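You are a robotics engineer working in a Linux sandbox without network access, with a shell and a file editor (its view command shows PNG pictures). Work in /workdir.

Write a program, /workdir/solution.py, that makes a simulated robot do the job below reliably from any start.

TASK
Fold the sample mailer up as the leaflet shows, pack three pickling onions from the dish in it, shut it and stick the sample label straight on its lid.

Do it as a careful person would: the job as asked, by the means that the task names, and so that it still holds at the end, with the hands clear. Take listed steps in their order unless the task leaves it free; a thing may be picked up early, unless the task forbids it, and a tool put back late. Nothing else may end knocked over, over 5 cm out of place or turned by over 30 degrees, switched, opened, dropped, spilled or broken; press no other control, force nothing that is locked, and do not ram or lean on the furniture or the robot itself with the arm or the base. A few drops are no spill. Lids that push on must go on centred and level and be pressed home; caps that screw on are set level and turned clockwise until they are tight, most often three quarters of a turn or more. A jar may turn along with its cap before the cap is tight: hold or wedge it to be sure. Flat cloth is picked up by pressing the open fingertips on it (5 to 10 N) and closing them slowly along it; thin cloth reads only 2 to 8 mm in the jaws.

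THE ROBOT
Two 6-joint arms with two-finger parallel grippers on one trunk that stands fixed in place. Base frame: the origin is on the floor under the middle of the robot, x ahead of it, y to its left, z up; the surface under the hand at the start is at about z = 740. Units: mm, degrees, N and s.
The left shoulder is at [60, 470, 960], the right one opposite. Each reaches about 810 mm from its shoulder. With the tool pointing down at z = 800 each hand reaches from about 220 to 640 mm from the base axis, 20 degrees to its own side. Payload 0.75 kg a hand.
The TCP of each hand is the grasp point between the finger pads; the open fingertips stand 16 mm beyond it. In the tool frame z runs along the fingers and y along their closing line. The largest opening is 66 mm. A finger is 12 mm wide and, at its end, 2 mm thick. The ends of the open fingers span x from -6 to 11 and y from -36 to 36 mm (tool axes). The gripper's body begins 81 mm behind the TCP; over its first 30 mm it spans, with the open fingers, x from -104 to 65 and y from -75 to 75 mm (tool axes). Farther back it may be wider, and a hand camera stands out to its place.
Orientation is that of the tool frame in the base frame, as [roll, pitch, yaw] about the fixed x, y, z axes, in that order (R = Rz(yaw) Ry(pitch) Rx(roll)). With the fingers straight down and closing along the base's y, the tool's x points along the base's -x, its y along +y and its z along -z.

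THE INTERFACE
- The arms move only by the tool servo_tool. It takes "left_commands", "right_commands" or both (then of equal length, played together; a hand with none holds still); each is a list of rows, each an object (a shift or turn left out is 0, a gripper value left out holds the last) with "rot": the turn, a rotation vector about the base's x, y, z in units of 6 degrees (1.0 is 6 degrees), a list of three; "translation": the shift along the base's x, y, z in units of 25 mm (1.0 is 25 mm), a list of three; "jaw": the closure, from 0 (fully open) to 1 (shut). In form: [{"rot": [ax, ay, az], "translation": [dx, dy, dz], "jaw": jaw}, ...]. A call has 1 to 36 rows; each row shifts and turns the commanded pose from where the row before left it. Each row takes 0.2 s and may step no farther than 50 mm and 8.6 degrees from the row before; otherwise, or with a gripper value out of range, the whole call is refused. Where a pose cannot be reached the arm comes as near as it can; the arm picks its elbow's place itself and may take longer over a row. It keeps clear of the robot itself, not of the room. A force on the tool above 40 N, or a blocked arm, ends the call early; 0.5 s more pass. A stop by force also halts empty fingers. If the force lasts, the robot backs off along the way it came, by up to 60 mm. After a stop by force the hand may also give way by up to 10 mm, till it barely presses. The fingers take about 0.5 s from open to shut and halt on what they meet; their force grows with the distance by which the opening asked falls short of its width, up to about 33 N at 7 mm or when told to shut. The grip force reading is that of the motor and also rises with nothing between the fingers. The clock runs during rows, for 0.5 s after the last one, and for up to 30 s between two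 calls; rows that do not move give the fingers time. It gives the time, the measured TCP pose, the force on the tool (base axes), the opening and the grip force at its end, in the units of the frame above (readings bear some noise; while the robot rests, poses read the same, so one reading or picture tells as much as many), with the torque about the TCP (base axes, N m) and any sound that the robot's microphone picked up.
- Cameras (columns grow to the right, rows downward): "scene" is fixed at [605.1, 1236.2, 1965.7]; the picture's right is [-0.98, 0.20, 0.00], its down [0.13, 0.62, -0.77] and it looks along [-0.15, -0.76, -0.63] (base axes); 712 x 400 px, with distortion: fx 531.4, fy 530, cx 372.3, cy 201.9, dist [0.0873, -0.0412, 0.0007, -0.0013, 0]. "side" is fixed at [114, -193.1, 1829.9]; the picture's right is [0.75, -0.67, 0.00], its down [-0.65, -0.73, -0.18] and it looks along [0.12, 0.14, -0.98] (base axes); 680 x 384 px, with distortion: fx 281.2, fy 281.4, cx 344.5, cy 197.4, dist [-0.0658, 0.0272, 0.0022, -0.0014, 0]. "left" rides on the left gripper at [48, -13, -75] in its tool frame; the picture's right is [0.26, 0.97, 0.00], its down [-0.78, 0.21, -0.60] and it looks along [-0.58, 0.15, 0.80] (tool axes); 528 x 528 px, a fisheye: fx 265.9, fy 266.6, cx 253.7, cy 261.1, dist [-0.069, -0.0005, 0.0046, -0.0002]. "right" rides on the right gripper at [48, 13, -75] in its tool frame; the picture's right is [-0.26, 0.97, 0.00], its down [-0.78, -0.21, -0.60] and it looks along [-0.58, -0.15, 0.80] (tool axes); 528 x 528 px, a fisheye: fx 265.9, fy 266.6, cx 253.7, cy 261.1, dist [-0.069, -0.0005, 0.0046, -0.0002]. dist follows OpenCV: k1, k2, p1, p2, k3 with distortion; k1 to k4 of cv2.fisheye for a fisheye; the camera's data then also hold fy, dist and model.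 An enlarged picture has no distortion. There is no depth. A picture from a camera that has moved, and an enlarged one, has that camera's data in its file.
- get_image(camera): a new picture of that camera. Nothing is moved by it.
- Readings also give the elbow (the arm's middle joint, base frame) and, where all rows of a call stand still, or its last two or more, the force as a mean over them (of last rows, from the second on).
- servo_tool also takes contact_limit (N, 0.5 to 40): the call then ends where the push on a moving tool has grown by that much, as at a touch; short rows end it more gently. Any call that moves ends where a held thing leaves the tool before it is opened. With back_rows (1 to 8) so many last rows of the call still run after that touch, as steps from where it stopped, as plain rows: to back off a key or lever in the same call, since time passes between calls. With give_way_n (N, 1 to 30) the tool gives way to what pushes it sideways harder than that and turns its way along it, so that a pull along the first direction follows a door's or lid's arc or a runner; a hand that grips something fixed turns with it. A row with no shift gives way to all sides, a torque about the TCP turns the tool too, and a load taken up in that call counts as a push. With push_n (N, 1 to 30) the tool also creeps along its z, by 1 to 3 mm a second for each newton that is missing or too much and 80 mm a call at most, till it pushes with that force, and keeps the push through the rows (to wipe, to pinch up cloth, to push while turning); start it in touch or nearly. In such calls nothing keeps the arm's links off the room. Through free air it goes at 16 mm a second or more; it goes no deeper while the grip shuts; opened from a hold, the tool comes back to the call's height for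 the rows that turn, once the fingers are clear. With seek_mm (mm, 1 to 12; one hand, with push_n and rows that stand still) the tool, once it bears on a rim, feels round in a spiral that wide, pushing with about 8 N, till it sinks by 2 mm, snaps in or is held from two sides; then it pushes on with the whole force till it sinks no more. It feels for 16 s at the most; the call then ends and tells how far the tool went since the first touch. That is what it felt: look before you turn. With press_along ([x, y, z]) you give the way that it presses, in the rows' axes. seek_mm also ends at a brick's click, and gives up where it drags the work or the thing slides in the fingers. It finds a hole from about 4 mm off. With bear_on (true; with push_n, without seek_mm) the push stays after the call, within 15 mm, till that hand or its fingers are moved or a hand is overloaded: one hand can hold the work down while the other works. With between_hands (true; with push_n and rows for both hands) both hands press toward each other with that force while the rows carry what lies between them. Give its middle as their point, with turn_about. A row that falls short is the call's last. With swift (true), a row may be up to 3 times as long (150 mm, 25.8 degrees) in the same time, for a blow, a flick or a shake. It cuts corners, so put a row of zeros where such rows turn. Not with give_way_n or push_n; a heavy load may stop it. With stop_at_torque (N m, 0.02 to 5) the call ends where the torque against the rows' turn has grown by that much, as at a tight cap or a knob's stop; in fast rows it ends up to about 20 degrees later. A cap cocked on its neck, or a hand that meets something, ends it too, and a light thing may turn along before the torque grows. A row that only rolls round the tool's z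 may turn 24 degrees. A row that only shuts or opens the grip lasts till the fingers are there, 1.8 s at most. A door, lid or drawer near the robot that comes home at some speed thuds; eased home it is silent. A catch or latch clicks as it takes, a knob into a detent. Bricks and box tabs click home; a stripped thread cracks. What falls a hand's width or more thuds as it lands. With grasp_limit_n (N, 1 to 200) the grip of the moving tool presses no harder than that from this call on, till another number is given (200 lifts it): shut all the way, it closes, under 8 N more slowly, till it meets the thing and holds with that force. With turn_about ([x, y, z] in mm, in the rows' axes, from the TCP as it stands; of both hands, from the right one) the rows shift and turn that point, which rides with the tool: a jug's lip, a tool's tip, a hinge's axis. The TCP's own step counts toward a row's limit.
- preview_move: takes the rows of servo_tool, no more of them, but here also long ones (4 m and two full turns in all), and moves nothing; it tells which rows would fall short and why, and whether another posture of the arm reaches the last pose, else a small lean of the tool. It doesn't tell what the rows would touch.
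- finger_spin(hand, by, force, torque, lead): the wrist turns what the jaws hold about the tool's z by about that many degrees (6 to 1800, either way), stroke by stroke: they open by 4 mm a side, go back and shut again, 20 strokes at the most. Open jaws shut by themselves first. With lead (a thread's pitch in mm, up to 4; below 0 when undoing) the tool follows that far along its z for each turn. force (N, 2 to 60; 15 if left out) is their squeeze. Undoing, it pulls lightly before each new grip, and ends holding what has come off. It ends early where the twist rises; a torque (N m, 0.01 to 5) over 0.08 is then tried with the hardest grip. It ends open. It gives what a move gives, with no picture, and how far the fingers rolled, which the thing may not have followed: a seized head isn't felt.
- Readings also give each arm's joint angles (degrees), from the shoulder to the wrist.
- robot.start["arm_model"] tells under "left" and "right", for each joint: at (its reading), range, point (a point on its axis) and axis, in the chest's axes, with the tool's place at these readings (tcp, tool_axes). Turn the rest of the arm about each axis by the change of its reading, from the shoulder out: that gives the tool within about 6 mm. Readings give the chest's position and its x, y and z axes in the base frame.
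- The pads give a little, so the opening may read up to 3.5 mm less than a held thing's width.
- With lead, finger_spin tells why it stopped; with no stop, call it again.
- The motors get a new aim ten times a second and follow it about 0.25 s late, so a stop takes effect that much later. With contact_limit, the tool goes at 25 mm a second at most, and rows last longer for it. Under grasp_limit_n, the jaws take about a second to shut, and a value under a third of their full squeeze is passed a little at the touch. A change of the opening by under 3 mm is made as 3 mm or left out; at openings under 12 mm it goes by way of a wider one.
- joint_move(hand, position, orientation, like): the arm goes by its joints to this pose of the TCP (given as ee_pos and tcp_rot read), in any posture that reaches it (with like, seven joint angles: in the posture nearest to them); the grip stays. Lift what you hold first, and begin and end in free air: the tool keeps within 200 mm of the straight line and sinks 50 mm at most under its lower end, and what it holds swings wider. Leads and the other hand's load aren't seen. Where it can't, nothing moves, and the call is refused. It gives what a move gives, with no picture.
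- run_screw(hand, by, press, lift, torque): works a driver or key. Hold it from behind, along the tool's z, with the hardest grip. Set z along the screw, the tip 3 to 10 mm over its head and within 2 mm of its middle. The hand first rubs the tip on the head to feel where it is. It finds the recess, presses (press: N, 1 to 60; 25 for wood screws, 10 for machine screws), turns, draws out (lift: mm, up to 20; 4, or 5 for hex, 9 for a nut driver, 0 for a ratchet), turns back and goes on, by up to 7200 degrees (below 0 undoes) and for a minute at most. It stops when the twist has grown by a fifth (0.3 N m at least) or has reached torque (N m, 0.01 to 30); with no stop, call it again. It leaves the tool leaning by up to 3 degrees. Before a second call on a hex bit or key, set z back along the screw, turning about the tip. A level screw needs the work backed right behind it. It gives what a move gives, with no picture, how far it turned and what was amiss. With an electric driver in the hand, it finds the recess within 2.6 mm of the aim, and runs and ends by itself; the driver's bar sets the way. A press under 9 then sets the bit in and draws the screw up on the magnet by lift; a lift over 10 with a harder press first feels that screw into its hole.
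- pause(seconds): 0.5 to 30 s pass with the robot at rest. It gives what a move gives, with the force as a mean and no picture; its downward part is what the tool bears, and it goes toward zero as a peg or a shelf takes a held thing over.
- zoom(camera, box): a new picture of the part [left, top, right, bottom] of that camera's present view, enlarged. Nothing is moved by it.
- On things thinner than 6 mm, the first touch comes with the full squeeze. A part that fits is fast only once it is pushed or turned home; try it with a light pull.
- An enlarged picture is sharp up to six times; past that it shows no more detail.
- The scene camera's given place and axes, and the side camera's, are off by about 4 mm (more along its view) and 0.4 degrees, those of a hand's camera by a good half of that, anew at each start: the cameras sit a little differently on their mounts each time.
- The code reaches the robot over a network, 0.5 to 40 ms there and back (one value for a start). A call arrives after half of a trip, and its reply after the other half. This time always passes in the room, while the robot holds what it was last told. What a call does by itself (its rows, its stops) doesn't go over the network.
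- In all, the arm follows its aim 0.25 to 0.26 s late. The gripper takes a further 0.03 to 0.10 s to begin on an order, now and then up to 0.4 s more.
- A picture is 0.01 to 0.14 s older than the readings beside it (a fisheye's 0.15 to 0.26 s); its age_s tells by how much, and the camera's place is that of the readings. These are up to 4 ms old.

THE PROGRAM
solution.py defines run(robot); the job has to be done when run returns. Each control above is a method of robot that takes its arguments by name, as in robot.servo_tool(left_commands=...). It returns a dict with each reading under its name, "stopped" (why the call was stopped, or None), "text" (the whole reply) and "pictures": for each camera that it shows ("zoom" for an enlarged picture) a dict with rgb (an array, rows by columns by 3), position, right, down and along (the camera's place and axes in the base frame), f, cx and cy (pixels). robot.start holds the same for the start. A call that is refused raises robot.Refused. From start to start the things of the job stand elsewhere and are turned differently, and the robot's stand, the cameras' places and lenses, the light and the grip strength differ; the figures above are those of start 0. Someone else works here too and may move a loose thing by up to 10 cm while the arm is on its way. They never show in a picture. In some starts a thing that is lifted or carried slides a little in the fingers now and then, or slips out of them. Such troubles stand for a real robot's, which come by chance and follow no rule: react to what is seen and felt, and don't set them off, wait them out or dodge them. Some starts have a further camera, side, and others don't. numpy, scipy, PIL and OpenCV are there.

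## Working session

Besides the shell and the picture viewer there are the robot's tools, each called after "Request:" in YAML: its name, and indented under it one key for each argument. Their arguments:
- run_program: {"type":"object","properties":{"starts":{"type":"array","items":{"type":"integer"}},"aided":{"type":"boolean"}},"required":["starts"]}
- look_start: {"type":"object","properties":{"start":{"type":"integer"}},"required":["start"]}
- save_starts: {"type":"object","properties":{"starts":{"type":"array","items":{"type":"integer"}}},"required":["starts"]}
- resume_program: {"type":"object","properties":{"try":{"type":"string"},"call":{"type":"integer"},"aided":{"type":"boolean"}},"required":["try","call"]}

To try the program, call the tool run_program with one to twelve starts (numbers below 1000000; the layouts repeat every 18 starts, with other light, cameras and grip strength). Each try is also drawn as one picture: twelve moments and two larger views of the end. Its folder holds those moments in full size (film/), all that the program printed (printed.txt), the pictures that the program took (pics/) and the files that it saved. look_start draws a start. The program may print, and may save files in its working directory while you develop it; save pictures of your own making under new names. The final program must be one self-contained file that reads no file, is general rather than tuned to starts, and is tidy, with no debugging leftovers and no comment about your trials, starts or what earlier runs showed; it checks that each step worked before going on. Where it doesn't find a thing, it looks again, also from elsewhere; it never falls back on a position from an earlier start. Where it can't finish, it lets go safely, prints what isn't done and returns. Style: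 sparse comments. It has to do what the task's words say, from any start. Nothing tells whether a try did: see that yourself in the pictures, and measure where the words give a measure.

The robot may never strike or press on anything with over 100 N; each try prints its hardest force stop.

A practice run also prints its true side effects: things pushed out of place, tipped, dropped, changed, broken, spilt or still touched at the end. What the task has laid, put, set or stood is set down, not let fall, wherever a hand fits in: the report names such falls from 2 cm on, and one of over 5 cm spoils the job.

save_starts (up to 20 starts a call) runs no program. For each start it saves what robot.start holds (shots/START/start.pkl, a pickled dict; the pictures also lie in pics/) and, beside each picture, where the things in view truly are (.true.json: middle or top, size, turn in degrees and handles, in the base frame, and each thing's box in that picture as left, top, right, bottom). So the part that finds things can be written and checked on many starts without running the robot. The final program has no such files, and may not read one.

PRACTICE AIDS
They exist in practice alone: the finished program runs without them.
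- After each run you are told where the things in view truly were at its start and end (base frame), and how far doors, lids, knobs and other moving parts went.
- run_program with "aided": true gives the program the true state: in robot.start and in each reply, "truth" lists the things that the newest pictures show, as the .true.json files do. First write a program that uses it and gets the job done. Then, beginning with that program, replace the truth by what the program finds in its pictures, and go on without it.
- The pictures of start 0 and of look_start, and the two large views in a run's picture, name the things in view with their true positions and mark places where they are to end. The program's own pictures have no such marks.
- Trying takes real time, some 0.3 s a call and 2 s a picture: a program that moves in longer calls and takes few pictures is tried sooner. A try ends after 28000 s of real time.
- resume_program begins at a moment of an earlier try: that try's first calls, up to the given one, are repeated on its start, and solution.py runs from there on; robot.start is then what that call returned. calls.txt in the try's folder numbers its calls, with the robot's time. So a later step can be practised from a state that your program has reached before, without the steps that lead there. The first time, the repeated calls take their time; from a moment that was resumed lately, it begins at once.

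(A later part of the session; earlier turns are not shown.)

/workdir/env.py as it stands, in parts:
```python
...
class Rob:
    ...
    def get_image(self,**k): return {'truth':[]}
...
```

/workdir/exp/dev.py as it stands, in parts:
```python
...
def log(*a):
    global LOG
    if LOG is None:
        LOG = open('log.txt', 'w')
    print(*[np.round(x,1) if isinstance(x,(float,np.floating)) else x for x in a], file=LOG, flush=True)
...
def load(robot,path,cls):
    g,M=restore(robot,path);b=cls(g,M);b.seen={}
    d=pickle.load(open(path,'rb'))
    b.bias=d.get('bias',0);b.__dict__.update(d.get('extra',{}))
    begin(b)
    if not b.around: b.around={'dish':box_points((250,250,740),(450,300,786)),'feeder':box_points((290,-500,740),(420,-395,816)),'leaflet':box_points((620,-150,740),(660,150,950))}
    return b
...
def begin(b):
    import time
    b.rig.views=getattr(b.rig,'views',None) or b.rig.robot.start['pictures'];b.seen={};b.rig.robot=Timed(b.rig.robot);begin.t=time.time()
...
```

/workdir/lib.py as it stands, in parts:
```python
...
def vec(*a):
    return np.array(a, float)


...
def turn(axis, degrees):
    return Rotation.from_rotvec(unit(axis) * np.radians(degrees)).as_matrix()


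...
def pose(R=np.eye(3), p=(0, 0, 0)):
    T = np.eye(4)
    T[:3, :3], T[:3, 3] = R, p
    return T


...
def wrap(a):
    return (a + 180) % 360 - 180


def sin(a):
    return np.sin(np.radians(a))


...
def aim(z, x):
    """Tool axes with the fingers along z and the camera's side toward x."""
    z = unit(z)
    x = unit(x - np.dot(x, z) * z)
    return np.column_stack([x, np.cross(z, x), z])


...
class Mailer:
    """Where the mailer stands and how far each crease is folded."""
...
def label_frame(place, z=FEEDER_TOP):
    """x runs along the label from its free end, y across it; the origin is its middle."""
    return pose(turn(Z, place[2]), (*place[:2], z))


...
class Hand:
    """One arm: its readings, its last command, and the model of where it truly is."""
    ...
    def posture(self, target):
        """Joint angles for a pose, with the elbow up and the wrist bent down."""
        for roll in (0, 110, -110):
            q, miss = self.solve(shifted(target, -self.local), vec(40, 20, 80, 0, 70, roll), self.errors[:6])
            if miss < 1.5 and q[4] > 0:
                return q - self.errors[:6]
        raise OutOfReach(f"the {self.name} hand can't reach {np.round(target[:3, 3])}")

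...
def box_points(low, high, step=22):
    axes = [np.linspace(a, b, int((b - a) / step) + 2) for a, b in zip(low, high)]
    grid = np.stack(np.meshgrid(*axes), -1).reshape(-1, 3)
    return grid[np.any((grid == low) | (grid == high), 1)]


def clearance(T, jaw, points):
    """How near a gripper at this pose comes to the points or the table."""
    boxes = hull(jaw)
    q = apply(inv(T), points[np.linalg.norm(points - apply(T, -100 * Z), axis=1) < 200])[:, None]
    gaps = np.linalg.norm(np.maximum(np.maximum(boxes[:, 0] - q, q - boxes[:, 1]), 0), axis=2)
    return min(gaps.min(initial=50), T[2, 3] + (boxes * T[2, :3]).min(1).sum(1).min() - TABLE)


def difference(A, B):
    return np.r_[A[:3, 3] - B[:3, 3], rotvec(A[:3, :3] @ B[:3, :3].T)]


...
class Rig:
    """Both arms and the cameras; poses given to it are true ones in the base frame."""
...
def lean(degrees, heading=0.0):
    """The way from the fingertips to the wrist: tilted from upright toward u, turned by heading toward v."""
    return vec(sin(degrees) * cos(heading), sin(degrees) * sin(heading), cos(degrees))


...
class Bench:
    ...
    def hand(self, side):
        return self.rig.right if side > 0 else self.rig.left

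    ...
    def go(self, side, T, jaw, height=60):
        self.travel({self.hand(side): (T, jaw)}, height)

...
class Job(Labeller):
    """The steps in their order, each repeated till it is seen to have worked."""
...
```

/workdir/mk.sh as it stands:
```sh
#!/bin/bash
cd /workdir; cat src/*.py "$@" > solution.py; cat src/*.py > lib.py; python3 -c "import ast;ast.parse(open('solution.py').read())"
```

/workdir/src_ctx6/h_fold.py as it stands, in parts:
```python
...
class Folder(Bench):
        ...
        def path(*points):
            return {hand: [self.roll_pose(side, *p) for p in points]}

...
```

Request:
run_program:
  starts: [113,121,124,108,119]
  aided: true

```text
start 113: the program ran to its end; ended at 148 s after 126 calls; force stops 1, the hardest at 42 N; side effects: ship label is still touched; picture: runs/126_start113/film.png
truly, at the start (base frame, mm): sample mailer middle [247.0, 22.0, 741.0], turned -97.0 degrees; pickling onion middle [288.0, 322.0, 764.0], turned -112.0 degrees; sample mailer inside top [251.0, 21.0, 743.0], turned -97.0 degrees; pickling onion middle [428.0, 264.0, 763.0], turned -112.0 degrees; pickling onion middle [356.0, 289.0, 765.0], turned -112.0 degrees; sample label middle [278.0, -434.0, 815.0], turned -52.0 degrees; dish middle [358.0, 293.0, 749.0], turned -112.0 degrees; sample mailer left inner wall middle [273.0, 222.0, 741.0], turned to 0.0 degrees (shut 90.0, open 0.0); sample mailer left wall top middle [268.0, 187.0, 741.0], turned to 0.0 degrees (shut 90.0, open 0.0); sample mailer left back ear middle [349.0, 129.0, 741.0], turned to 0.0 degrees (shut 90.0, open 0.0); sample mailer right back ear middle [319.0, -109.0, 741.0], turned to 0.0 degrees (shut 90.0, open 0.0); sample mailer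 right outer wall middle [230.0, -108.0, 741.0], turned to -0.0 degrees (shut 90.0, open 0.0); sample mailer left outer wall middle [264.0, 151.0, 741.0], turned to -0.0 degrees (shut 90.0, open 0.0); sample mailer back wall middle [336.0, 10.0, 741.0], turned to -0.0 degrees (shut 90.0, open 0.0); sample mailer right wall top middle [226.0, -144.0, 741.0], turned to 0.0 degrees (shut 90.0, open 0.0); sample mailer left lid wing middle [436.0, 109.0, 741.0], turned to 0.0 degrees (shut 90.0, open 0.0)
truly, at the end (base frame, mm): sample mailer middle [247.0, 22.0, 741.0], turned -97.0 degrees; pickling onion middle [288.0, 322.0, 764.0], turned -112.0 degrees; sample mailer inside top [251.0, 21.0, 743.0], turned -97.0 degrees; pickling onion middle [428.0, 264.0, 763.0], turned -112.0 degrees; pickling onion middle [356.0, 289.0, 765.0], turned -112.0 degrees; sample label middle [321.0, -403.0, 901.0], turned -52.0 degrees; label feeder middle [308.0, -411.0, 777.0], turned -52.0 degrees; dish middle [358.0, 293.0, 749.0], turned -112.0 degrees; sample mailer left inner wall middle [273.0, 222.0, 741.0], turned to 0.0 degrees (shut 90.0, open 0.0); sample mailer left wall top middle [268.0, 187.0, 741.0], turned to 0.0 degrees (shut 90.0, open 0.0); sample mailer left outer wall middle [264.0, 151.0, 741.0], turned to -0.0 degrees (shut 90.0, open 0.0); sample mailer left back ear middle [349.0, 129.0, 741.0], turned to 0.0 degrees (shut 90.0, open 0.0); sample mailer right inner wall middle [221.0, -179.0, 741.0], turned to 0.0 degrees (shut 90.0, open 0.0); sample mailer left front ear middle [175.0, 152.0, 741.0], turned to -0.0 degrees (shut 90.0, open 0.0); sample mailer right wall top middle [226.0, -144.0, 741.0], turned to 0.0 degrees (shut 90.0, open 0.0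); sample mailer left lid wing middle [436.0, 109.0, 741.0], turned to 0.0 degrees (shut 90.0, open 0.0)
truly, parts that move: sample mailer left inner wall turns from 90 (shut) to 0 (open) degrees: 0 at the start, 0 to 0 on the way, 0 at the end; sample mailer left wall top turns from 90 (shut) to 0 (open) degrees: 0 at the start, 0 to 0 on the way, 0 at the end; sample mailer left back ear turns from 90 (shut) to 0 (open) degrees: 0 at the start, 0 to 0 on the way, 0 at the end; sample mailer right back ear turns from 90 (shut) to 0 (open) degrees: 0 at the start, 0 to 0 on the way, 0 at the end; sample mailer right outer wall turns from 90 (shut) to 0 (open) degrees: -0 at the start, -0 to -0 on the way, -0 at the end; sample mailer left outer wall turns from 90 (shut) to 0 (open) degrees: -0 at the start, -0 to -0 on the way, -0 at the end; sample mailer back wall turns from 90 (shut) to 0 (open) degrees: -0 at the start, -0 to -0 on the way, -0 at the end; sample mailer right wall top turns from 90 (shut) to 0 (open) degrees: 0 at the start, 0 to 0 on the way, 0 at the end

start 121: the program ran to its end; ended at 166 s after 157 calls; force stops 0; side effects: none; picture: runs/126_start121/film.png
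truly, at the start (base frame, mm): sample mailer middle [324.0, -72.0, 741.0], turned -81.0 degrees; pickling onion middle [346.0, 261.0, 765.0], turned -86.0 degrees; sample mailer inside top [328.0, -72.0, 743.0], turned -81.0 degrees; pickling onion middle [271.0, 261.0, 764.0], turned -86.0 degrees; pickling onion middle [422.0, 270.0, 763.0], turned -86.0 degrees; sample label middle [254.0, -446.0, 815.0], turned -94.0 degrees; sample mailer front wall middle [236.0, -87.0, 741.0], turned to 0.0 degrees (shut 90.0, open 0.0); sample mailer right front ear middle [257.0, -205.0, 741.0], turned to -0.0 degrees (shut 90.0, open 0.0); sample mailer left front ear middle [218.0, 32.0, 741.0], turned to -0.0 degrees (shut 90.0, open 0.0); sample mailer left inner wall middle [291.0, 127.0, 741.0], turned to 0.0 degrees (shut 90.0, open 0.0); sample mailer right outer wall middle [345.0, -202.0, 741.0], turned to -0.0 degrees (shut 90.0, open 0.0); sample mailer back wall middle [412.0, -58.0, 741.0], turned to -0.0 degrees (shut 90.0, open 0.0); dish middle [346.0, 265.0, 749.0], turned -86.0 degrees; sample mailer left outer wall middle [302.0, 57.0, 741.0], turned to -0.0 degrees (shut 90.0, open 0.0); sample mailer left wall top middle [297.0, 92.0, 741.0], turned to 0.0 degrees (shut 90.0, open 0.0); sample mailer right wall top middle [351.0, -237.0, 741.0], turned to 0.0 degrees (shut 90.0, open 0.0)
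truly, at the end (base frame, mm): sample mailer middle [324.0, -72.0, 741.0], turned -81.0 degrees; pickling onion middle [346.0, 261.0, 765.0], turned -86.0 degrees; sample mailer inside top [328.0, -72.0, 743.0], turned -81.0 degrees; pickling onion middle [271.0, 261.0, 764.0], turned -86.0 degrees; pickling onion middle [422.0, 270.0, 763.0], turned -86.0 degrees; sample label middle [254.0, -446.0, 815.0], turned -94.0 degrees; label feeder middle [292.0, -449.0, 777.0], turned -94.0 degrees; dish middle [346.0, 265.0, 749.0], turned -86.0 degrees; sample mailer right inner wall middle [357.0, -272.0, 741.0], turned to 0.0 degrees (shut 90.0, open 0.0); sample mailer right wall top middle [351.0, -237.0, 741.0], turned to 0.0 degrees (shut 90.0, open 0.0); sample mailer left inner wall middle [291.0, 127.0, 741.0], turned to 0.0 degrees (shut 90.0, open 0.0); sample mailer right front ear middle [257.0, -205.0, 741.0], turned to -0.0 degrees (shut 90.0, open 0.0); sample mailer right outer wall middle [345.0, -202.0, 741.0], turned to -0.0 degrees (shut 90.0, open 0.0); sample mailer left wall top middle [297.0, 92.0, 741.0], turned to 0.0 degrees (shut 90.0, open 0.0); sample mailer left outer wall middle [302.0, 57.0, 741.0], turned to -0.0 degrees (shut 90.0, open 0.0); sample mailer left back ear middle [391.0, 60.0, 741.0], turned to 0.0 degrees (shut 90.0, open 0.0)
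truly, parts that move: sample mailer front wall turns from 90 (shut) to 0 (open) degrees: 0 at the start, 0 to 0 on the way, 0 at the end; sample mailer right front ear turns from 90 (shut) to 0 (open) degrees: -0 at the start, -0 to -0 on the way, -0 at the end; sample mailer left front ear turns from 90 (shut) to 0 (open) degrees: -0 at the start, -0 to -0 on the way, -0 at the end; sample mailer left inner wall turns from 90 (shut) to 0 (open) degrees: 0 at the start, 0 to 0 on the way, 0 at the end; sample mailer right outer wall turns from 90 (shut) to 0 (open) degrees: -0 at the start, -0 to -0 on the way, -0 at the end; sample mailer back wall turns from 90 (shut) to 0 (open) degrees: -0 at the start, -0 to -0 on the way, -0 at the end; sample mailer left outer wall turns from 90 (shut) to 0 (open) degrees: -0 at the start, -0 to -0 on the way, -0 at the end; sample mailer left wall top turns from 90 (shut) to 0 (open) degrees: 0 at the start, 0 to 0 on the way, 0 at the end

start 124: the program ran to its end; ended at 143 s after 125 calls; force stops 0; side effects: none; picture: runs/126_start124/film.png
truly, at the start (base frame, mm): sample mailer middle [251.0, -28.0, 741.0], turned -77.0 degrees; pickling onion middle [300.0, 266.0, 763.0], turned 99.0 degrees; sample mailer inside top [255.0, -27.0, 743.0], turned -77.0 degrees; pickling onion middle [374.0, 282.0, 765.0], turned 99.0 degrees; pickling onion middle [450.0, 288.0, 764.0], turned 99.0 degrees; sample label middle [319.0, -439.0, 815.0], turned -66.0 degrees; dish middle [375.0, 277.0, 749.0], turned 99.0 degrees; sample mailer back wall middle [338.0, -7.0, 741.0], turned to -0.0 degrees (shut 90.0, open 0.0); sample mailer right outer wall middle [281.0, -155.0, 741.0], turned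 to -0.0 degrees (shut 90.0, open 0.0); sample mailer right back ear middle [364.0, -124.0, 741.0], turned to 0.0 degrees (shut 90.0, open 0.0); sample mailer front wall middle [165.0, -49.0, 741.0], turned to 0.0 degrees (shut 90.0, open 0.0); sample mailer left lid wing middle [397.0, 121.0, 741.0], turned to 0.0 degrees (shut 90.0, open 0.0); sample mailer right wall top middle [290.0, -190.0, 741.0], turned to 0.0 degrees (shut 90.0, open 0.0); sample mailer right front ear middle [194.0, -165.0, 741.0], turned to -0.0 degrees (shut 90.0, open 0.0); sample mailer right inner wall middle [298.0, -225.0, 741.0], turned to 0.0 degrees (shut 90.0, open 0.0); sample mailer lid middle [422.0, 13.0, 741.0], turned to -0.0 degrees (shut 90.0, open 0.0)
truly, at the end (base frame, mm): sample mailer middle [251.0, -28.0, 741.0], turned -77.0 degrees; pickling onion middle [300.0, 266.0, 763.0], turned 99.0 degrees; sample mailer inside top [255.0, -27.0, 743.0], turned -77.0 degrees; pickling onion middle [374.0, 282.0, 765.0], turned 99.0 degrees; pickling onion middle [450.0, 288.0, 764.0], turned 99.0 degrees; sample label middle [348.0, -424.0, 815.0], turned -66.0 degrees; label feeder middle [354.0, -424.0, 777.0], turned -66.0 degrees; dish middle [375.0, 277.0, 749.0], turned 99.0 degrees; sample mailer right inner wall middle [298.0, -225.0, 741.0], turned to 0.0 degrees (shut 90.0, open 0.0); sample mailer right wall top middle [290.0, -190.0, 741.0], turned to 0.0 degrees (shut 90.0, open 0.0); sample mailer left inner wall middle [204.0, 169.0, 741.0], turned to 0.0 degrees (shut 90.0, open 0.0); sample mailer left lid wing middle [397.0, 121.0, 741.0], turned to 0.0 degrees (shut 90.0, open 0.0); sample mailer left back ear middle [308.0, 109.0, 741.0], turned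 to 0.0 degrees (shut 90.0, open 0.0); sample mailer left wall top middle [212.0, 134.0, 741.0], turned to 0.0 degrees (shut 90.0, open 0.0); sample mailer right outer wall middle [281.0, -155.0, 741.0], turned to -0.0 degrees (shut 90.0, open 0.0); sample mailer left outer wall middle [220.0, 99.0, 741.0], turned to -0.0 degrees (shut 90.0, open 0.0)
truly, parts that move: sample mailer back wall turns from 90 (shut) to 0 (open) degrees: -0 at the start, -0 to -0 on the way, -0 at the end; sample mailer right outer wall turns from 90 (shut) to 0 (open) degrees: -0 at the start, -0 to -0 on the way, -0 at the end; sample mailer right back ear turns from 90 (shut) to 0 (open) degrees: 0 at the start, 0 to 0 on the way, 0 at the end; sample mailer front wall turns from 90 (shut) to 0 (open) degrees: 0 at the start, 0 to 0 on the way, 0 at the end; sample mailer left lid wing turns from 90 (shut) to 0 (open) degrees: 0 at the start, 0 to 0 on the way, 0 at the end; sample mailer right wall top turns from 90 (shut) to 0 (open) degrees: 0 at the start, 0 to 0 on the way, 0 at the end; sample mailer right front ear turns from 90 (shut) to 0 (open) degrees: -0 at the start, -0 to -0 on the way, -0 at the end; sample mailer right inner wall turns from 90 (shut) to 0 (open) degrees: 0 at the start, 0 to 0 on the way, 0 at the end

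start 108: the program ran to its end; ended at 154 s after 134 calls; force stops 1, the hardest at 40 N; side effects: none; picture: runs/126_start108/film.png
truly, at the start (base frame, mm): sample mailer middle [288.0, 24.0, 741.0], turned -59.0 degrees; pickling onion middle [442.0, 295.0, 763.0], turned -97.0 degrees; sample mailer inside top [292.0, 27.0, 743.0], turned -59.0 degrees; pickling onion middle [291.0, 313.0, 764.0], turned -97.0 degrees; pickling onion middle [366.0, 299.0, 765.0], turned -97.0 degrees; sample label middle [315.0, -438.0, 815.0], turned -63.0 degrees; sample mailer right outer wall middle [356.0, -88.0, 741.0], turned to -0.0 degrees (shut 90.0, open 0.0); sample mailer right wall top middle [374.0, -119.0, 741.0], turned to 0.0 degrees (shut 90.0, open 0.0); sample mailer right back ear middle [425.0, -33.0, 741.0], turned to 0.0 degrees (shut 90.0, open 0.0); sample mailer right front ear middle [275.0, -124.0, 741.0], turned to -0.0 degrees (shut 90.0, open 0.0); sample mailer right inner wall middle [392.0, -149.0, 741.0], turned to 0.0 degrees (shut 90.0, open 0.0); sample mailer back wall middle [365.0, 70.0, 741.0], turned to -0.0 degrees (shut 90.0, open 0.0); sample mailer front wall middle [212.0, -21.0, 741.0], turned to 0.0 degrees (shut 90.0, open 0.0); sample mailer left lid wing middle [382.0, 211.0, 741.0], turned to 0.0 degrees (shut 90.0, open 0.0); dish middle [366.0, 304.0, 749.0], turned -97.0 degrees; sample mailer left back ear middle [301.0, 172.0, 741.0], turned to 0.0 degrees (shut 90.0, open 0.0)
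truly, at the end (base frame, mm): sample mailer middle [288.0, 24.0, 741.0], turned -59.0 degrees; pickling onion middle [442.0, 295.0, 763.0], turned -97.0 degrees; sample mailer inside top [292.0, 27.0, 743.0], turned -59.0 degrees; pickling onion middle [291.0, 313.0, 764.0], turned -97.0 degrees; pickling onion middle [366.0, 299.0, 765.0], turned -97.0 degrees; sample label middle [344.0, -423.0, 815.0], turned -61.0 degrees; label feeder middle [349.0, -420.0, 777.0], turned -63.0 degrees; dish middle [366.0, 304.0, 749.0], turned -97.0 degrees; sample mailer left lid wing middle [382.0, 211.0, 741.0], turned to 0.0 degrees (shut 90.0, open 0.0); sample mailer left back ear middle [301.0, 172.0, 741.0], turned to 0.0 degrees (shut 90.0, open 0.0); sample mailer left inner wall middle [184.0, 198.0, 741.0], turned to 0.0 degrees (shut 90.0, open 0.0); sample mailer left wall top middle [202.0, 167.0, 741.0], turned to 0.0 degrees (shut 90.0, open 0.0); sample mailer left outer wall middle [221.0, 137.0, 741.0], turned to -0.0 degrees (shut 90.0, open 0.0); sample mailer right inner wall middle [392.0, -149.0, 741.0], turned to 0.0 degrees (shut 90.0, open 0.0); sample mailer lid middle [439.0, 115.0, 741.0], turned to -0.0 degrees (shut 90.0, open 0.0); sample mailer tuck flap middle [511.0, 159.0, 741.0], turned to -0.0 degrees (shut 90.0, open 0.0)
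truly, parts that move: sample mailer right outer wall turns from 90 (shut) to 0 (open) degrees: -0 at the start, -0 to -0 on the way, -0 at the end; sample mailer right wall top turns from 90 (shut) to 0 (open) degrees: 0 at the start, 0 to 0 on the way, 0 at the end; sample mailer right back ear turns from 90 (shut) to 0 (open) degrees: 0 at the start, 0 to 0 on the way, 0 at the end; sample mailer right front ear turns from 90 (shut) to 0 (open) degrees: -0 at the start, -0 to -0 on the way, -0 at the end; sample mailer right inner wall turns from 90 (shut) to 0 (open) degrees: 0 at the start, 0 to 0 on the way, 0 at the end; sample mailer back wall turns from 90 (shut) to 0 (open) degrees: -0 at the start, -0 to -0 on the way, -0 at the end; sample mailer front wall turns from 90 (shut) to 0 (open) degrees: 0 at the start, 0 to 0 on the way, 0 at the end; sample mailer left lid wing turns from 90 (shut) to 0 (open) degrees: 0 at the start, 0 to 0 on the way, 0 at the end

start 119: the program ran to its end; ended at 140 s after 130 calls; force stops 0; side effects: ship label is still touched; picture: runs/126_start119/film.png
truly, at the start (base frame, mm): sample mailer middle [288.0, 25.0, 741.0], turned -72.0 degrees; pickling onion middle [439.0, 284.0, 763.0], turned -105.0 degrees; sample mailer inside top [292.0, 27.0, 743.0], turned -72.0 degrees; pickling onion middle [293.0, 324.0, 764.0], turned -105.0 degrees; pickling onion middle [364.0, 299.0, 765.0], turned -105.0 degrees; sample label middle [257.0, -368.0, 815.0], turned -108.0 degrees; sample mailer right outer wall middle [329.0, -99.0, 741.0], turned to -0.0 degrees (shut 90.0, open 0.0); sample mailer right front ear middle [242.0, -116.0, 741.0], turned to -0.0 degrees (shut 90.0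, open 0.0); sample mailer front wall middle [204.0, -2.0, 741.0], turned to 0.0 degrees (shut 90.0, open 0.0); sample mailer right wall top middle [340.0, -133.0, 741.0], turned to 0.0 degrees (shut 90.0, open 0.0); dish middle [366.0, 304.0, 749.0], turned -105.0 degrees; sample mailer right back ear middle [409.0, -62.0, 741.0], turned to 0.0 degrees (shut 90.0, open 0.0); sample mailer right inner wall middle [351.0, -167.0, 741.0], turned to 0.0 degrees (shut 90.0, open 0.0); sample mailer back wall middle [373.0, 53.0, 741.0], turned to -0.0 degrees (shut 90.0, open 0.0); sample mailer left lid wing middle [421.0, 186.0, 741.0], turned to 0.0 degrees (shut 90.0, open 0.0); sample mailer left back ear middle [334.0, 167.0, 741.0], turned to 0.0 degrees (shut 90.0, open 0.0)
truly, at the end (base frame, mm): sample mailer middle [288.0, 25.0, 741.0], turned -72.0 degrees; pickling onion middle [439.0, 284.0, 763.0], turned -105.0 degrees; sample mailer inside top [292.0, 27.0, 743.0], turned -72.0 degrees; pickling onion middle [293.0, 324.0, 764.0], turned -105.0 degrees; pickling onion middle [364.0, 299.0, 765.0], turned -105.0 degrees; sample label middle [308.0, -386.0, 901.0], turned -108.0 degrees; label feeder middle [294.0, -380.0, 777.0], turned -108.0 degrees; dish middle [366.0, 304.0, 749.0], turned -105.0 degrees; sample mailer left inner wall middle [225.0, 217.0, 741.0], turned to 0.0 degrees (shut 90.0, open 0.0); sample mailer left back ear middle [334.0, 167.0, 741.0], turned to 0.0 degrees (shut 90.0, open 0.0); sample mailer left lid wing middle [421.0, 186.0, 741.0], turned to 0.0 degrees (shut 90.0, open 0.0); sample mailer left wall top middle [236.0, 184.0, 741.0], turned to 0.0 degrees (shut 90.0, open 0.0); sample mailer right inner wall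 middle [351.0, -167.0, 741.0], turned to 0.0 degrees (shut 90.0, open 0.0); sample mailer left outer wall middle [247.0, 150.0, 741.0], turned to -0.0 degrees (shut 90.0, open 0.0); sample mailer right wall top middle [340.0, -133.0, 741.0], turned to 0.0 degrees (shut 90.0, open 0.0); sample mailer right front ear middle [242.0, -116.0, 741.0], turned to -0.0 degrees (shut 90.0, open 0.0)
truly, parts that move: sample mailer right outer wall turns from 90 (shut) to 0 (open) degrees: -0 at the start, -0 to -0 on the way, -0 at the end; sample mailer right front ear turns from 90 (shut) to 0 (open) degrees: -0 at the start, -0 to -0 on the way, -0 at the end; sample mailer front wall turns from 90 (shut) to 0 (open) degrees: 0 at the start, 0 to 0 on the way, 0 at the end; sample mailer right wall top turns from 90 (shut) to 0 (open) degrees: 0 at the start, 0 to 0 on the way, 0 at the end; sample mailer right back ear turns from 90 (shut) to 0 (open) degrees: 0 at the start, 0 to 0 on the way, 0 at the end; sample mailer right inner wall turns from 90 (shut) to 0 (open) degrees: 0 at the start, 0 to 0 on the way, 0 at the end; sample mailer back wall turns from 90 (shut) to 0 (open) degrees: -0 at the start, -0 to -0 on the way, -0 at the end; sample mailer left lid wing turns from 90 (shut) to 0 (open) degrees: 0 at the start, 0 to 0 on the way, 0 at the end
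```

```bash
cd /workdir && for s in 113 121 124 108 119; do echo "=== $s"; grep -v "^calib\|^changed\|^look\|^TIMES" runs/126_start$s/log.txt | cut -c1-170 | sed 's/array//g'; done
```

```text
=== 113
label [ 280.4 -430.7   37.6] 0.9
   touch right [5.5 1.4 0.9 0.8] xy [ 2.1 -0.3] [-9.4 -4.2 22.9]
   touch press 3 [(([ 1.6,  1.6, -3.3]), np.float64(-0.3))]
  label start -4 [  -3.  -13.  159.   24.   25. -156.] [-0.7 -0.6  0.3] 66.1 [(([-2.9, -0.9,  0. ]), -90, 0, [814.0, 816.0])] 
  label half [-0.9 -0.1 -0.5] 66.1 [(([-0.7, -1.4,  8. ]), -90, 0, [815.0, 831.0])] 
label [ 280.  -430.3   38. ] 0.9
STOP stopped in row 1 (right hand): the force on the tool passed its limit 
   touch right [ 5.9  1.1  0.3 -0.1 -0.8 -0.8] xy [1.2 0.1] [-2.6 -1.6  5.5]
   touch press 3 [(([-9.2, -2. , 10.6]), np.float64(-0.5))]
  label start 0 [  -1.  -12.  158.   23.   24. -153.] [-0.5  0.7 -0.7] 66.1 [(([-3.2, -0.9,  0. ]), -89, 0, [815.0, 816.0])] 
  label half [-1.4 -0.1 -0.6] 66.1 [(([-0.4, -0.5, 12. ]), -89, 27, [815.0, 839.0])] 
label [ 280.3 -430.6   37.7] 0.8
   touch right [5.6 1.7 0.7 0.5] xy [ 2.  -0.2] [-6.6 -3.5 18.7]
   touch press 3 [(([ 3.1,  0.3, -3.1]), np.float64(-0.4))]
  label start 4 [  -1.  -12.  158.   23.   24. -153.] [-0.7 -0.  -0.1] 66.1 [(([-3.1, -1. ,  0. ]), -90, 0, [815.0, 816.0])] 
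  label half [-1.6  0.1  0.1] 66.1 [(([ 1.9, -1.1, 11. ]), -90, 0, [815.0, 838.0])] 
label [ 280.  -431.    37.7] 0.9
label [ 280.  -431.5   37.7] 0.9
   touch right [4.7 2.7 0.7 0.2] xy [0.9 0.3] [-5.2 -3.5 16.9]
   touch press 3 [(([ 3. ,  1.6, -4. ]), np.float64(-0.3))]
  label curl [-0.4  0.1  0.9] 66.1 [(([ 4.1, -1.3, 13. ]), -90, 0, [815.0, 841.0])] 
  label off [-0.3 -0.7  2.4] 0.4 [(([49.9, -2.5, 86. ]), -90, 83, [856.0, 946.0])] 
=== 121
label [ 253.7 -448.3   -3.9] 1.0
   touch right [38.3 38.2] xy [-2.9  4.4] [ 4.1  0.5 -0.4]
   touch press 3 [(([-0.3, -1.4, -4.6]), np.float64(-40.2))]
  label start -4 [ 15. -31. 161.  -8.  38. -64.] [-3.6  1.7 -3. ] 66.0 [(([-0.1,  0.8,  0. ]), -90, 0, [814.0, 816.0])] 
  label half [-7.2  0.3 -6.3] 66.0 [(([-0.1,  0.8,  0. ]), -90, 0, [814.0, 816.0])] 
label [ 253.9 -448.3   -4. ] 0.9
   touch right [ 3.4  0.6 -1.5 -3.  -3.1 -3.2] xy [-2.  -0.8] [-0.2 -1.   4.3]
   touch press 3 [(([ 2.6,  0.2, -5.1]), np.float64(-4.7))]
  label start 0 [ 14. -31. 161.  -9.  36. -64.] [-1.2 -1.3  0.5] 66.0 [(([-0.5,  1.3,  0. ]), -90, 0, [814.0, 816.0])] 
  label half [-3.3 -1.  -4.8] 66.0 [(([-0.5,  1.3,  0. ]), -90, 0, [814.0, 816.0])] 
label [ 253.6 -448.3   -3.7] 0.9
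   touch right [ 3.6  1.7  0.3 -1.9 -3.1 -3.2] xy [-1.8 -2. ] [ 0.1 -1.4  5.1]
   touch press 3 [(([ 2.2,  0.2, -6. ]), np.float64(-3.7))]
  label start 4 [ 13. -28. 160.  -8.  35. -65.] [-1.3 -0.6  0.5] 66.0 [(([-0.6,  1. ,  0. ]), -91, 0, [814.0, 816.0])] 
  label half [-4.8 -1.7 -4.2] 66.0 [(([-0.6,  1. ,  0. ]), -91, 0, [814.0, 816.0])] 
label [ 253.7 -448.7   -3.7] 0.9
label [ 254.  -446.9   -3.4] 0.9
   touch right [4.9 4.5] xy [-0.9 -1.6] [-0.5 -0.2  4.5]
   touch press 3 [(([ 1.4,  1.8, -4.7]), np.float64(-3.2))]
  label curl [-1.5 -1.2 -3.4] 66.0 [(([-0.1,  0.9,  0. ]), -91, 0, [814.0, 816.0])] 
  label off [-0.4 -0.2 -3.4] 0.0 [(([-0.1,  0.9,  0. ]), -91, 0, [814.0, 816.0])] 
=== 124
label [ 325.  -441.6   23.7] 0.9
   touch right [ 5.3  2.6  1.1 -0.3 -0.5] xy [1.5 0.2] [-6.8 -1.1 19.1]
   touch press 3 [(([ 4.1,  0.8, -2.8]), np.float64(-0.2))]
  label start -4 [  -2.   -6.  152.   22.   23. -134.] [-1.  -0.2  0.1] 66.0 [(([-5.6,  4. ,  0. ]), -90, 0, [814.0, 816.0])] 
  label half [-1.4 -0.2  0.5] 66.0 [(([-3.4,  4.1,  9. ]), -90, 0, [815.0, 832.0])] 
label [ 325.  -441.3   24. ] 0.9
   touch right [ 5.6  2.4  1.3  0.2 -0.2] xy [2.4 1.2] [-4.7 -2.4 17.3]
   touch press 3 [(([ 2.9,  0.6, -3.1]), np.float64(-0.5))]
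  label start 0 [  -1.   -6.  152.   22.   22. -133.] [-1.3  0.5 -0.3] 66.0 [(([-5.8,  4. ,  0. ]), -90, 0, [814.0, 816.0])] 
  label half [-0.2 -0.2  0.9] 66.0 [(([-1.7,  3.3, 11. ]), -90, 0, [815.0, 837.0])] 
label [ 325.  -441.3   24. ] 0.9
   touch right [ 6.5  2.6  0.4  0.1 -0.3] xy [3.9 0.6] [-6.6 -2.2 19.1]
   touch press 3 [(([ 2.9, -0.2,  1.1]), np.float64(-0.5))]
  label start 4 [  -1.   -5.  151.   22.   22. -132.] [ 0.9 -0.7  0.2] 66.0 [(([-6. ,  4.4,  0. ]), -90, 0, [814.0, 816.0])] 
  label half [-1.9  0.2 -0.2] 66.0 [(([-0.6,  4.2, 12. ]), -90, 0, [815.0, 838.0])] 
label [ 325.  -441.3   24. ] 0.9
label [ 326.  -440.6   24. ] 0.8
   touch right [5.  2.8 1.5 1. ] xy [0.8 1. ] [-1.8 -2.7  9.3]
   touch press 3 [(([ 6. , -0.3, -4.8]), np.float64(-0.3))]
  label curl [-2.4 -0.2  1.6] 66.0 [(([ 0.6,  3.7, 13. ]), -90, 0, [815.0, 840.0])] 
  label off [ 1.  -0.4  1.9] 0.0 [(([26.8,  6.2,  0. ]), -90, 0, [815.0, 816.0])] 
=== 108
label [ 309.7 -436.    27. ] 0.7
   touch right [7.  2.3 1.8 1.4] xy [2.  2.8] [-9.6 -3.2 23.2]
   touch press 3 [(([ 5.9,  0.2, -5.2]), np.float64(-0.6))]
  label start -4 [   2.   -9.  155.   16.   19. -138.] [0.4 0.6 0.1] 66.1 [(([ 2.2, -4.6,  0. ]), -90, 0, [815.0, 816.0])] 
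  label half [-2.7 -0.1 -2.1] 66.1 [(([ 4.5, -4.6,  7. ]), -90, 0, [815.0, 830.0])] 
label [ 309.  -435.7   27. ] 0.7
   touch right [ 6.1  1.4  0.3  0.1 -0.5] xy [3.5 0.9] [-16.7  -4.7  32.8]
   touch press 3 [(([-0.9,  0.6,  2.7]), np.float64(-0.6))]
  label start 0 [   2.   -8.  154.   17.   19. -138.] [ 0.4 -0.1 -1. ] 66.1 [(([ 3.9, -4.2,  0. ]), -90, 0, [815.0, 816.0])] 
  label half [-0.9 -0.4 -0.8] 66.1 [(([ 7.5, -3.8, 10. ]), -90, 0, [815.0, 834.0])] 
label [ 309.6 -436.    27.3] 0.6
   touch right [6.1 1.2 0.8 0.2] xy [2.  0.8] [-8.9 -1.5 21.2]
   touch press 3 [(([ 4.9,  1.7, -2.6]), np.float64(-0.6))]
  label start 4 [   3.   -7.  154.   16.   19. -136.] [-1.   0.6 -0.8] 66.1 [(([ 2.5, -4.4,  0. ]), -90, 0, [815.0, 816.0])] 
  label half [-1.9 -0.3 -1.8] 66.1 [(([ 7.4, -3.5, 12. ]), -90, 0, [815.0, 839.0])] 
label [ 309.3 -436.    27. ] 0.7
label [ 309.6 -435.7   26.8] 0.7
STOP stopped in row 1 (right hand): the force on the tool passed its limit 
   touch right [6.5 0.9 0.5 0.  0.2] xy [ 2.8 -1.9] [-5.1 -1.4  6.5]
   touch press 3 [(([ 7.2, -1.3, -0.9]), np.float64(-0.5))]
  label curl [-1.8 -0.3 -0.8] 66.1 [(([12.7, -4.5, 13. ]), -90, 17, [815.0, 842.0])] 
  label off [ 0.5 -1.6 -0.5] 0.0 [(([36.4, -4.2,  0. ]), -88, 0, [815.0, 815.0])] 
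=== 119
label [ 257.  -363.3  -17.6] 1.0
   touch right [7.  4.2 4.1] xy [0.7 0.4] [0.  1.  3.8]
   touch press 3 [(([ 2. ,  1.3, -5.7]), np.float64(-2.4))]
  label start -4 [ 46. -10. 154. -30.  32.  -1.] [1.1 0.6 0.9] 66.0 [(([-0.2, -2.6,  0. ]), -91, 0, [814.0, 816.0])] 
  label half [-0.5 -0.   0.5] 66.0 [(([ 2.9, -2.6, 10. ]), -91, 0, [815.0, 834.0])] 
label [ 257.  -363.7  -17.7] 1.0
   touch right [ 6.8  1.9 -0.7 -2.2 -3.5 -3.7] xy [ 1.8 -0.5] [-5.9  0.2 17.8]
   touch press 3 [(([ 4.4,  3.8, -2.9]), np.float64(-0.2))]
  label start 0 [ 45.  -8. 154. -31.  31.  -1.] [ 0.  -1.1  0.3] 66.0 [(([ 0.8, -2.4,  0. ]), -90, 0, [814.0, 816.0])] 
  label half [ 0.5 -0.1 -0.2] 66.0 [(([ 3.9, -2.4, 11. ]), -90, 0, [815.0, 837.0])] 
label [ 256.7 -363.3  -17.9] 1.0
   touch right [6.8 1.7 0.5 0.2] xy [1.9 0.4] [-8.4 -1.  24. ]
   touch press 3 [(([0.7, 1.2, 2.5]), np.float64(-0.2))]
  label start 4 [ 44.  -8. 154. -31.  30.  -2.] [-0.7 -0.1 -0.9] 66.0 [(([ 0.3, -2.1,  0. ]), -90, 0, [814.0, 816.0])] 
  label half [-0.5  0.6  0.5] 66.0 [(([ 5.4, -1.5, 12. ]), -90, 0, [815.0, 839.0])] 
label [ 257.  -363.3  -17.6] 1.0
label [ 258.3 -365.8  -17.6] 1.0
   touch right [5.9 2.2 0.2 0.2] xy [0.3 0.8] [-2.9  1.7  6.4]
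   touch press 3 [(([ 2.8,  2.3, -5.5]), np.float64(-0.8))]
  label curl [-3.1  1.7 -0.2] 66.0 [(([ 5.7, -2.6, 12. ]), -90, 0, [815.0, 840.0])] 
  label off [-0.9  1.2  1.3] 0.0 [(([53.5, -4.2, 86. ]), -90, 83, [857.0, 946.0])] 
```

```bash
cd /workdir && cat > /tmp/tilt.py <<'E'
import sys;sys.path.insert(0,'/workdir')
from lib import *
import json,glob,pickle
for s in range(18):
    st=pickle.load(open(f'/workdir/shots/{s}/start.pkl','rb'))
    t=[t for f in glob.glob(f'/workdir/shots/{s}/**/*.true.json',recursive=True) for t in (lambda d:d if isinstance(d,list) else d.get('things',d))(json.load(open(f))) if t['name']=='sample label']
    t=t[0];h=Hand('right',st);L=label_frame(vec(t['centre'][0],t['centre'][1],wrap(t['yaw']+90)))
    out=[]
    for side,tilt in ((0,8),(0,12),(0,16),(15,16),(-15,16),(25,16)):
        R=turn(X,-side)@aim(-lean(-tilt),-Y)
        def el(along,up,gap):
            try: return int(h.posture(L@pose(R,vec(along-45,0,up)-R@(2,-np.sign(R[0,1])*gap/2,16)))[2])
            except OutOfReach: return 0
        out.append((el(-14,16,66),el(-2,-16,66),el(13,9,66),el(13,9,0)))
    print(s,np.round(t['centre'][:2]),round(wrap(t['yaw']+90)),*out)
E
python3 /tmp/tilt.py; grep -l "sample label middle \[254" runs/*/printed.txt 2>/dev/null | head; ls -d runs/*_start31 runs/*_start13 2>/dev/null
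```

```text
0 [ 315. -438.] 27 (148, 148, 143, 149) (150, 150, 146, 152) (153, 153, 149, 155) (157, 157, 153, 159) (147, 147, 144, 149) (158, 158, 154, 160)
1 [ 302. -378.] 16 (148, 148, 143, 150) (151, 151, 146, 153) (153, 154, 149, 156) (151, 151, 147, 153) (154, 154, 149, 156) (149, 148, 145, 151)
2 [ 334. -396.] -17 (141, 141, 137, 142) (143, 143, 140, 145) (145, 146, 142, 147) (138, 138, 134, 139) (152, 153, 149, 154) (132, 132, 129, 134)
3 [ 290. -420.] 8 (152, 152, 148, 154) (155, 155, 151, 157) (158, 158, 153, 160) (155, 156, 151, 158) (158, 158, 154, 160) (153, 153, 149, 155)
4 [ 316. -431.] 6 (148, 148, 143, 150) (151, 151, 146, 153) (154, 154, 149, 156) (152, 152, 148, 154) (153, 153, 149, 155) (150, 149, 146, 152)
5 [ 278. -434.] 38 (153, 154, 150, 155) (156, 156, 152, 158) (158, 159, 155, 160) (164, 165, 160, 166) (151, 151, 148, 153) (167, 167, 163, 169)
6 [ 310. -417.] 1 (148, 148, 144, 150) (151, 151, 147, 153) (154, 154, 149, 156) (150, 150, 146, 152) (156, 156, 151, 158) (147, 146, 143, 149)
7 [ 338. -425.] 21 (143, 143, 139, 145) (146, 146, 142, 148) (149, 149, 145, 151) (151, 151, 147, 153) (145, 145, 141, 147) (152, 151, 147, 153)
8 [ 301. -395.] -22 (146, 146, 143, 147) (148, 148, 145, 149) (149, 150, 147, 151) (141, 141, 139, 143) (158, 159, 155, 159) (135, 135, 133, 137)
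9 [ 395. -406.] -23 (129, 129, 125, 131) (132, 131, 128, 133) (134, 134, 130, 136) (126, 125, 122, 127) (142, 141, 137, 143) (120, 119, 116, 122)
10 [ 277. -361.] -2 (149, 149, 145, 151) (151, 152, 148, 153) (153, 154, 150, 155) (146, 147, 143, 148) (160, 160, 156, 162) (141, 141, 139, 143)
11 [ 257. -368.] -18 (151, 152, 148, 152) (152, 153, 150, 153) (153, 155, 152, 155) (144, 145, 143, 146) (162, 164, 160, 164) (138, 139, 137, 140)
12 [ 273. -409.] -18 (152, 153, 149, 154) (154, 155, 151, 156) (156, 157, 153, 158) (148, 149, 146, 150) (163, 164, 160, 165) (143, 143, 141, 144)
13 [ 254. -446.] -4 (159, 160, 155, 161) (161, 162, 158, 163) (164, 165, 160, 166) (160, 160, 157, 162) (165, 166, 162, 168) (156, 156, 153, 158)
14 [ 322. -322.] 3 (138, 138, 134, 140) (141, 141, 137, 143) (143, 143, 139, 145) (136, 136, 133, 138) (149, 149, 145, 151) (132, 131, 128, 133)
15 [ 319. -430.] 37 (146, 146, 142, 148) (148, 149, 145, 150) (151, 151, 147, 153) (157, 157, 153, 159) (143, 144, 140, 145) (160, 160, 155, 162)
16 [ 319. -439.] 24 (147, 147, 143, 149) (150, 150, 146, 152) (152, 153, 148, 154) (156, 156, 151, 158) (147, 147, 144, 149) (157, 156, 152, 159)
17 [ 311. -379.] -34 (141, 142, 139, 142) (142, 143, 140, 143) (143, 144, 142, 144) (133, 134, 131, 134) (153, 155, 152, 154) (126, 127, 125, 128)
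runs/117_start31
runs/119_start31
```

```bash
cd /workdir && for r in 117_start31 119_start31; do awk '/place_label/{f=1} f' runs/$r/log.txt | grep -v "^saved\|^bring\|^look\|^{" | cut -c1-170 | head -16; done; grep -n "servo_tool" runs/126_start121/calls.txt | sed -n 30,34p | cut -c1-600
```

```text
60:60 60.7 s servo_tool
61:61 61.6 s servo_tool
62:62 62.6 s servo_tool
63:63 63.5 s servo_tool
64:64 64.4 s servo_tool
```

```bash
cd /workdir && cat > exp/e43.py <<'E'
def run(robot):
    rig=Rig(robot);job=Job(rig,None);begin(job);hand=rig.right
    job.mailer=Mailer(300,0,-90)
    t=[t for c in ('scene',) for t in robot.get_image(camera=c)['truth'] if t['name']=='sample label'][0]
    for dx,dy,hd in ((0,0,0),(0,78,-14),(20,37,-14),(24,12,42)):
      L=label_frame(vec(t['centre'][0]+dx,t['centre'][1]+dy,wrap(t['yaw']+90)+hd))
      job.go(1,L@pose(aim(-Z,-Y),(10,45,60)),0)
      for side,tilt in ((0,4),(0,8),(0,12),(0,16),(15,12),(25,16)):
        for along,up,gap in ((-4,-66*sin(tilt),66),(13,9,0)):
            R=turn(X,-side)@aim(-lean(-tilt),-Y)
            T=L@pose(R,vec(along-45,0,up)-R@(2,-np.sign(R[0,1])*gap/2,16))
            d=difference(T,hand.read)
            r=robot.preview_move(right_commands=[{'translation':(d[:3]/25).tolist(),'rot':(d[3:]/6).tolist(),'jaw':1-gap/66}])
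            log(dx,dy,side,tilt,gap,int(hand.posture(T)[2]),round(clearance(T,1-gap/66,box_points((110,-560,805),(175,560,850),5))),r['text'][:330].replace('\n',' '))
E
./mk.sh exp/dev.py exp/e43.py
```

```text
(no output)
```

Request:
run_program:
  starts: [121]
  aided: true

```text
start 121: the program ran to its end; ended at 14 s after 59 calls; force stops 0; side effects: none; picture: runs/127_start121/film.png
truly, at the start (base frame, mm): sample mailer middle [324.0, -72.0, 741.0], turned -81.0 degrees; pickling onion middle [346.0, 261.0, 765.0], turned -86.0 degrees; sample mailer inside top [328.0, -72.0, 743.0], turned -81.0 degrees; pickling onion middle [271.0, 261.0, 764.0], turned -86.0 degrees; pickling onion middle [422.0, 270.0, 763.0], turned -86.0 degrees; sample label middle [254.0, -446.0, 815.0], turned -94.0 degrees; sample mailer front wall middle [236.0, -87.0, 741.0], turned to 0.0 degrees (shut 90.0, open 0.0); sample mailer right front ear middle [257.0, -205.0, 741.0], turned to -0.0 degrees (shut 90.0, open 0.0); sample mailer left front ear middle [218.0, 32.0, 741.0], turned to -0.0 degrees (shut 90.0, open 0.0); sample mailer left inner wall middle [291.0, 127.0, 741.0], turned to 0.0 degrees (shut 90.0, open 0.0); sample mailer right outer wall middle [345.0, -202.0, 741.0], turned to -0.0 degrees (shut 90.0, open 0.0); sample mailer back wall middle [412.0, -58.0, 741.0], turned to -0.0 degrees (shut 90.0, open 0.0); dish middle [346.0, 265.0, 749.0], turned -86.0 degrees; sample mailer left outer wall middle [302.0, 57.0, 741.0], turned to -0.0 degrees (shut 90.0, open 0.0); sample mailer left wall top middle [297.0, 92.0, 741.0], turned to 0.0 degrees (shut 90.0, open 0.0); sample mailer right wall top middle [351.0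, -237.0, 741.0], turned to 0.0 degrees (shut 90.0, open 0.0)
truly, at the end (base frame, mm): sample mailer middle [324.0, -72.0, 741.0], turned -81.0 degrees; pickling onion middle [346.0, 261.0, 765.0], turned -86.0 degrees; sample mailer inside top [328.0, -72.0, 743.0], turned -81.0 degrees; pickling onion middle [271.0, 261.0, 764.0], turned -86.0 degrees; pickling onion middle [422.0, 270.0, 763.0], turned -86.0 degrees; sample label middle [254.0, -446.0, 815.0], turned -94.0 degrees; label feeder middle [292.0, -449.0, 777.0], turned -94.0 degrees; sample mailer right inner wall middle [357.0, -272.0, 741.0], turned to 0.0 degrees (shut 90.0, open 0.0); sample mailer right wall top middle [351.0, -237.0, 741.0], turned to 0.0 degrees (shut 90.0, open 0.0); sample mailer right front ear middle [257.0, -205.0, 741.0], turned to -0.0 degrees (shut 90.0, open 0.0); sample mailer right outer wall middle [345.0, -202.0, 741.0], turned to -0.0 degrees (shut 90.0, open 0.0); sample mailer right back ear middle [430.0, -177.0, 741.0], turned to 0.0 degrees (shut 90.0, open 0.0); sample mailer front wall middle [236.0, -87.0, 741.0], turned to 0.0 degrees (shut 90.0, open 0.0); sample mailer left inner wall middle [291.0, 127.0, 741.0], turned to 0.0 degrees (shut 90.0, open 0.0); dish middle [346.0, 265.0, 749.0], turned -86.0 degrees; sample mailer left wall top middle [297.0, 92.0, 741.0], turned to 0.0 degrees (shut 90.0, open 0.0)
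truly, parts that move: sample mailer front wall turns from 90 (shut) to 0 (open) degrees: 0 at the start, 0 to 0 on the way, 0 at the end; sample mailer right front ear turns from 90 (shut) to 0 (open) degrees: -0 at the start, -0 to -0 on the way, -0 at the end; sample mailer left front ear turns from 90 (shut) to 0 (open) degrees: -0 at the start, -0 to -0 on the way, -0 at the end; sample mailer left inner wall turns from 90 (shut) to 0 (open) degrees: 0 at the start, 0 to 0 on the way, 0 at the end; sample mailer right outer wall turns from 90 (shut) to 0 (open) degrees: -0 at the start, -0 to -0 on the way, -0 at the end; sample mailer back wall turns from 90 (shut) to 0 (open) degrees: -0 at the start, -0 to -0 on the way, -0 at the end; sample mailer left outer wall turns from 90 (shut) to 0 (open) degrees: -0 at the start, -0 to -0 on the way, -0 at the end; sample mailer left wall top turns from 90 (shut) to 0 (open) degrees: 0 at the start, 0 to 0 on the way, 0 at the end
```

```bash
cd /workdir && head -3 runs/127_start121/log.txt; cut -c1-130 runs/127_start121/log.txt | tail -45; cat runs/127_start121/printed.txt | tail -5
```

```text
0 0 0 4 66 156 1 every row is in reach
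0 0 0 4 0 158 19 every row is in reach
0 0 0 8 66 159 0 right hand would fall short: row 1 (row 1: the arm would meet the robot's body; short by 5.0 mm and 1.0 degrees; no clear posture reaches the last pose from here; it does with the tool turned by [-10.0, 11.0, -2.0] degrees about the base axes)
0 0 0 8 0 161 17 right hand would fall short: row 1 (row 1: the arm would meet the robot's body; short by 9.0 mm and 1.0 degrees; 
0 0 0 12 66 162 0 right hand would fall short: row 1 (row 1: the arm would meet the robot's body; short by 14.0 mm and 2.0 degrees
0 0 0 12 0 163 14 right hand would fall short: row 1 (row 1: the arm would meet the robot's body; short by 14.0 mm and 2.0 degrees
0 0 0 16 66 165 0 right hand would fall short: row 1 (row 1: the arm would meet the robot's body; short by 20.0 mm and 4.0 degrees
0 0 0 16 0 166 12 right hand would fall short: row 1 (row 1: the arm would meet the robot's body; short by 20.0 mm and 4.0 degrees
0 0 15 12 66 158 0 right hand would fall short: row 1 (row 1: the arm would meet the robot's body; short by 11.0 mm and 3.0 degree
0 0 15 12 0 160 16 right hand would fall short: row 1 (row 1: the arm would meet the robot's body; short by 10.0 mm and 3.0 degree
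0 0 25 16 66 157 0 right hand would fall short: row 1 (row 1: the arm would meet the robot's body; short by 14.0 mm and 6.0 degree
0 0 25 16 0 158 6 right hand would fall short: row 1 (row 1: the arm would meet the robot's body; short by 14.0 mm and 6.0 degrees
0 78 0 4 66 150 0 every row is in reach
0 78 0 4 0 151 16 every row is in reach
0 78 0 8 66 152 0 every row is in reach
0 78 0 8 0 152 14 every row is in reach
0 78 0 12 66 154 0 every row is in reach
0 78 0 12 0 154 12 every row is in reach
0 78 0 16 66 155 0 every row is in reach
0 78 0 16 0 155 10 every row is in reach
0 78 15 12 66 144 0 every row is in reach
0 78 15 12 0 145 15 every row is in reach
0 78 25 16 66 139 0 every row is in reach
0 78 25 16 0 140 13 every row is in reach
20 37 0 4 66 150 19 every row is in reach
20 37 0 4 0 152 36 every row is in reach
20 37 0 8 66 153 11 every row is in reach
20 37 0 8 0 154 33 every row is in reach
20 37 0 12 66 155 3 every row is in reach
20 37 0 12 0 156 29 every row is in reach
20 37 0 16 66 157 0 every row is in reach
20 37 0 16 0 158 24 every row is in reach
20 37 15 12 66 147 7 every row is in reach
20 37 15 12 0 148 35 every row is in reach
20 37 25 16 66 143 2 every row is in reach
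20 37 25 16 0 144 29 every row is in reach
24 12 0 4 66 151 23 every row is in reach
24 12 0 4 0 153 42 every row is in reach
24 12 0 8 66 154 15 every row is in reach
24 12 0 8 0 155 37 every row is in reach
24 12 0 12 66 157 8 every row is in reach
24 12 0 12 0 157 33 every row is in reach
24 12 0 16 66 159 3 every row is in reach
24 12 0 16 0 160 29 every row is in reach
24 12 15 12 66 162 0 every row is in reach
24 12 15 12 0 163 21 right hand would fall short: row 1 (row 1: the arm would meet the robot's body; short by 5.0 mm and 1.0 degre
24 12 25 16 66 167 0 right hand would fall short: row 1 (row 1: the arm would meet the robot's body; short by 16.0 mm and 7.0 degr
24 12 25 16 0 169 9 right hand would fall short: row 1 (row 1: the arm would meet the robot's body; short by 14.0 mm and 6.0 degre
```

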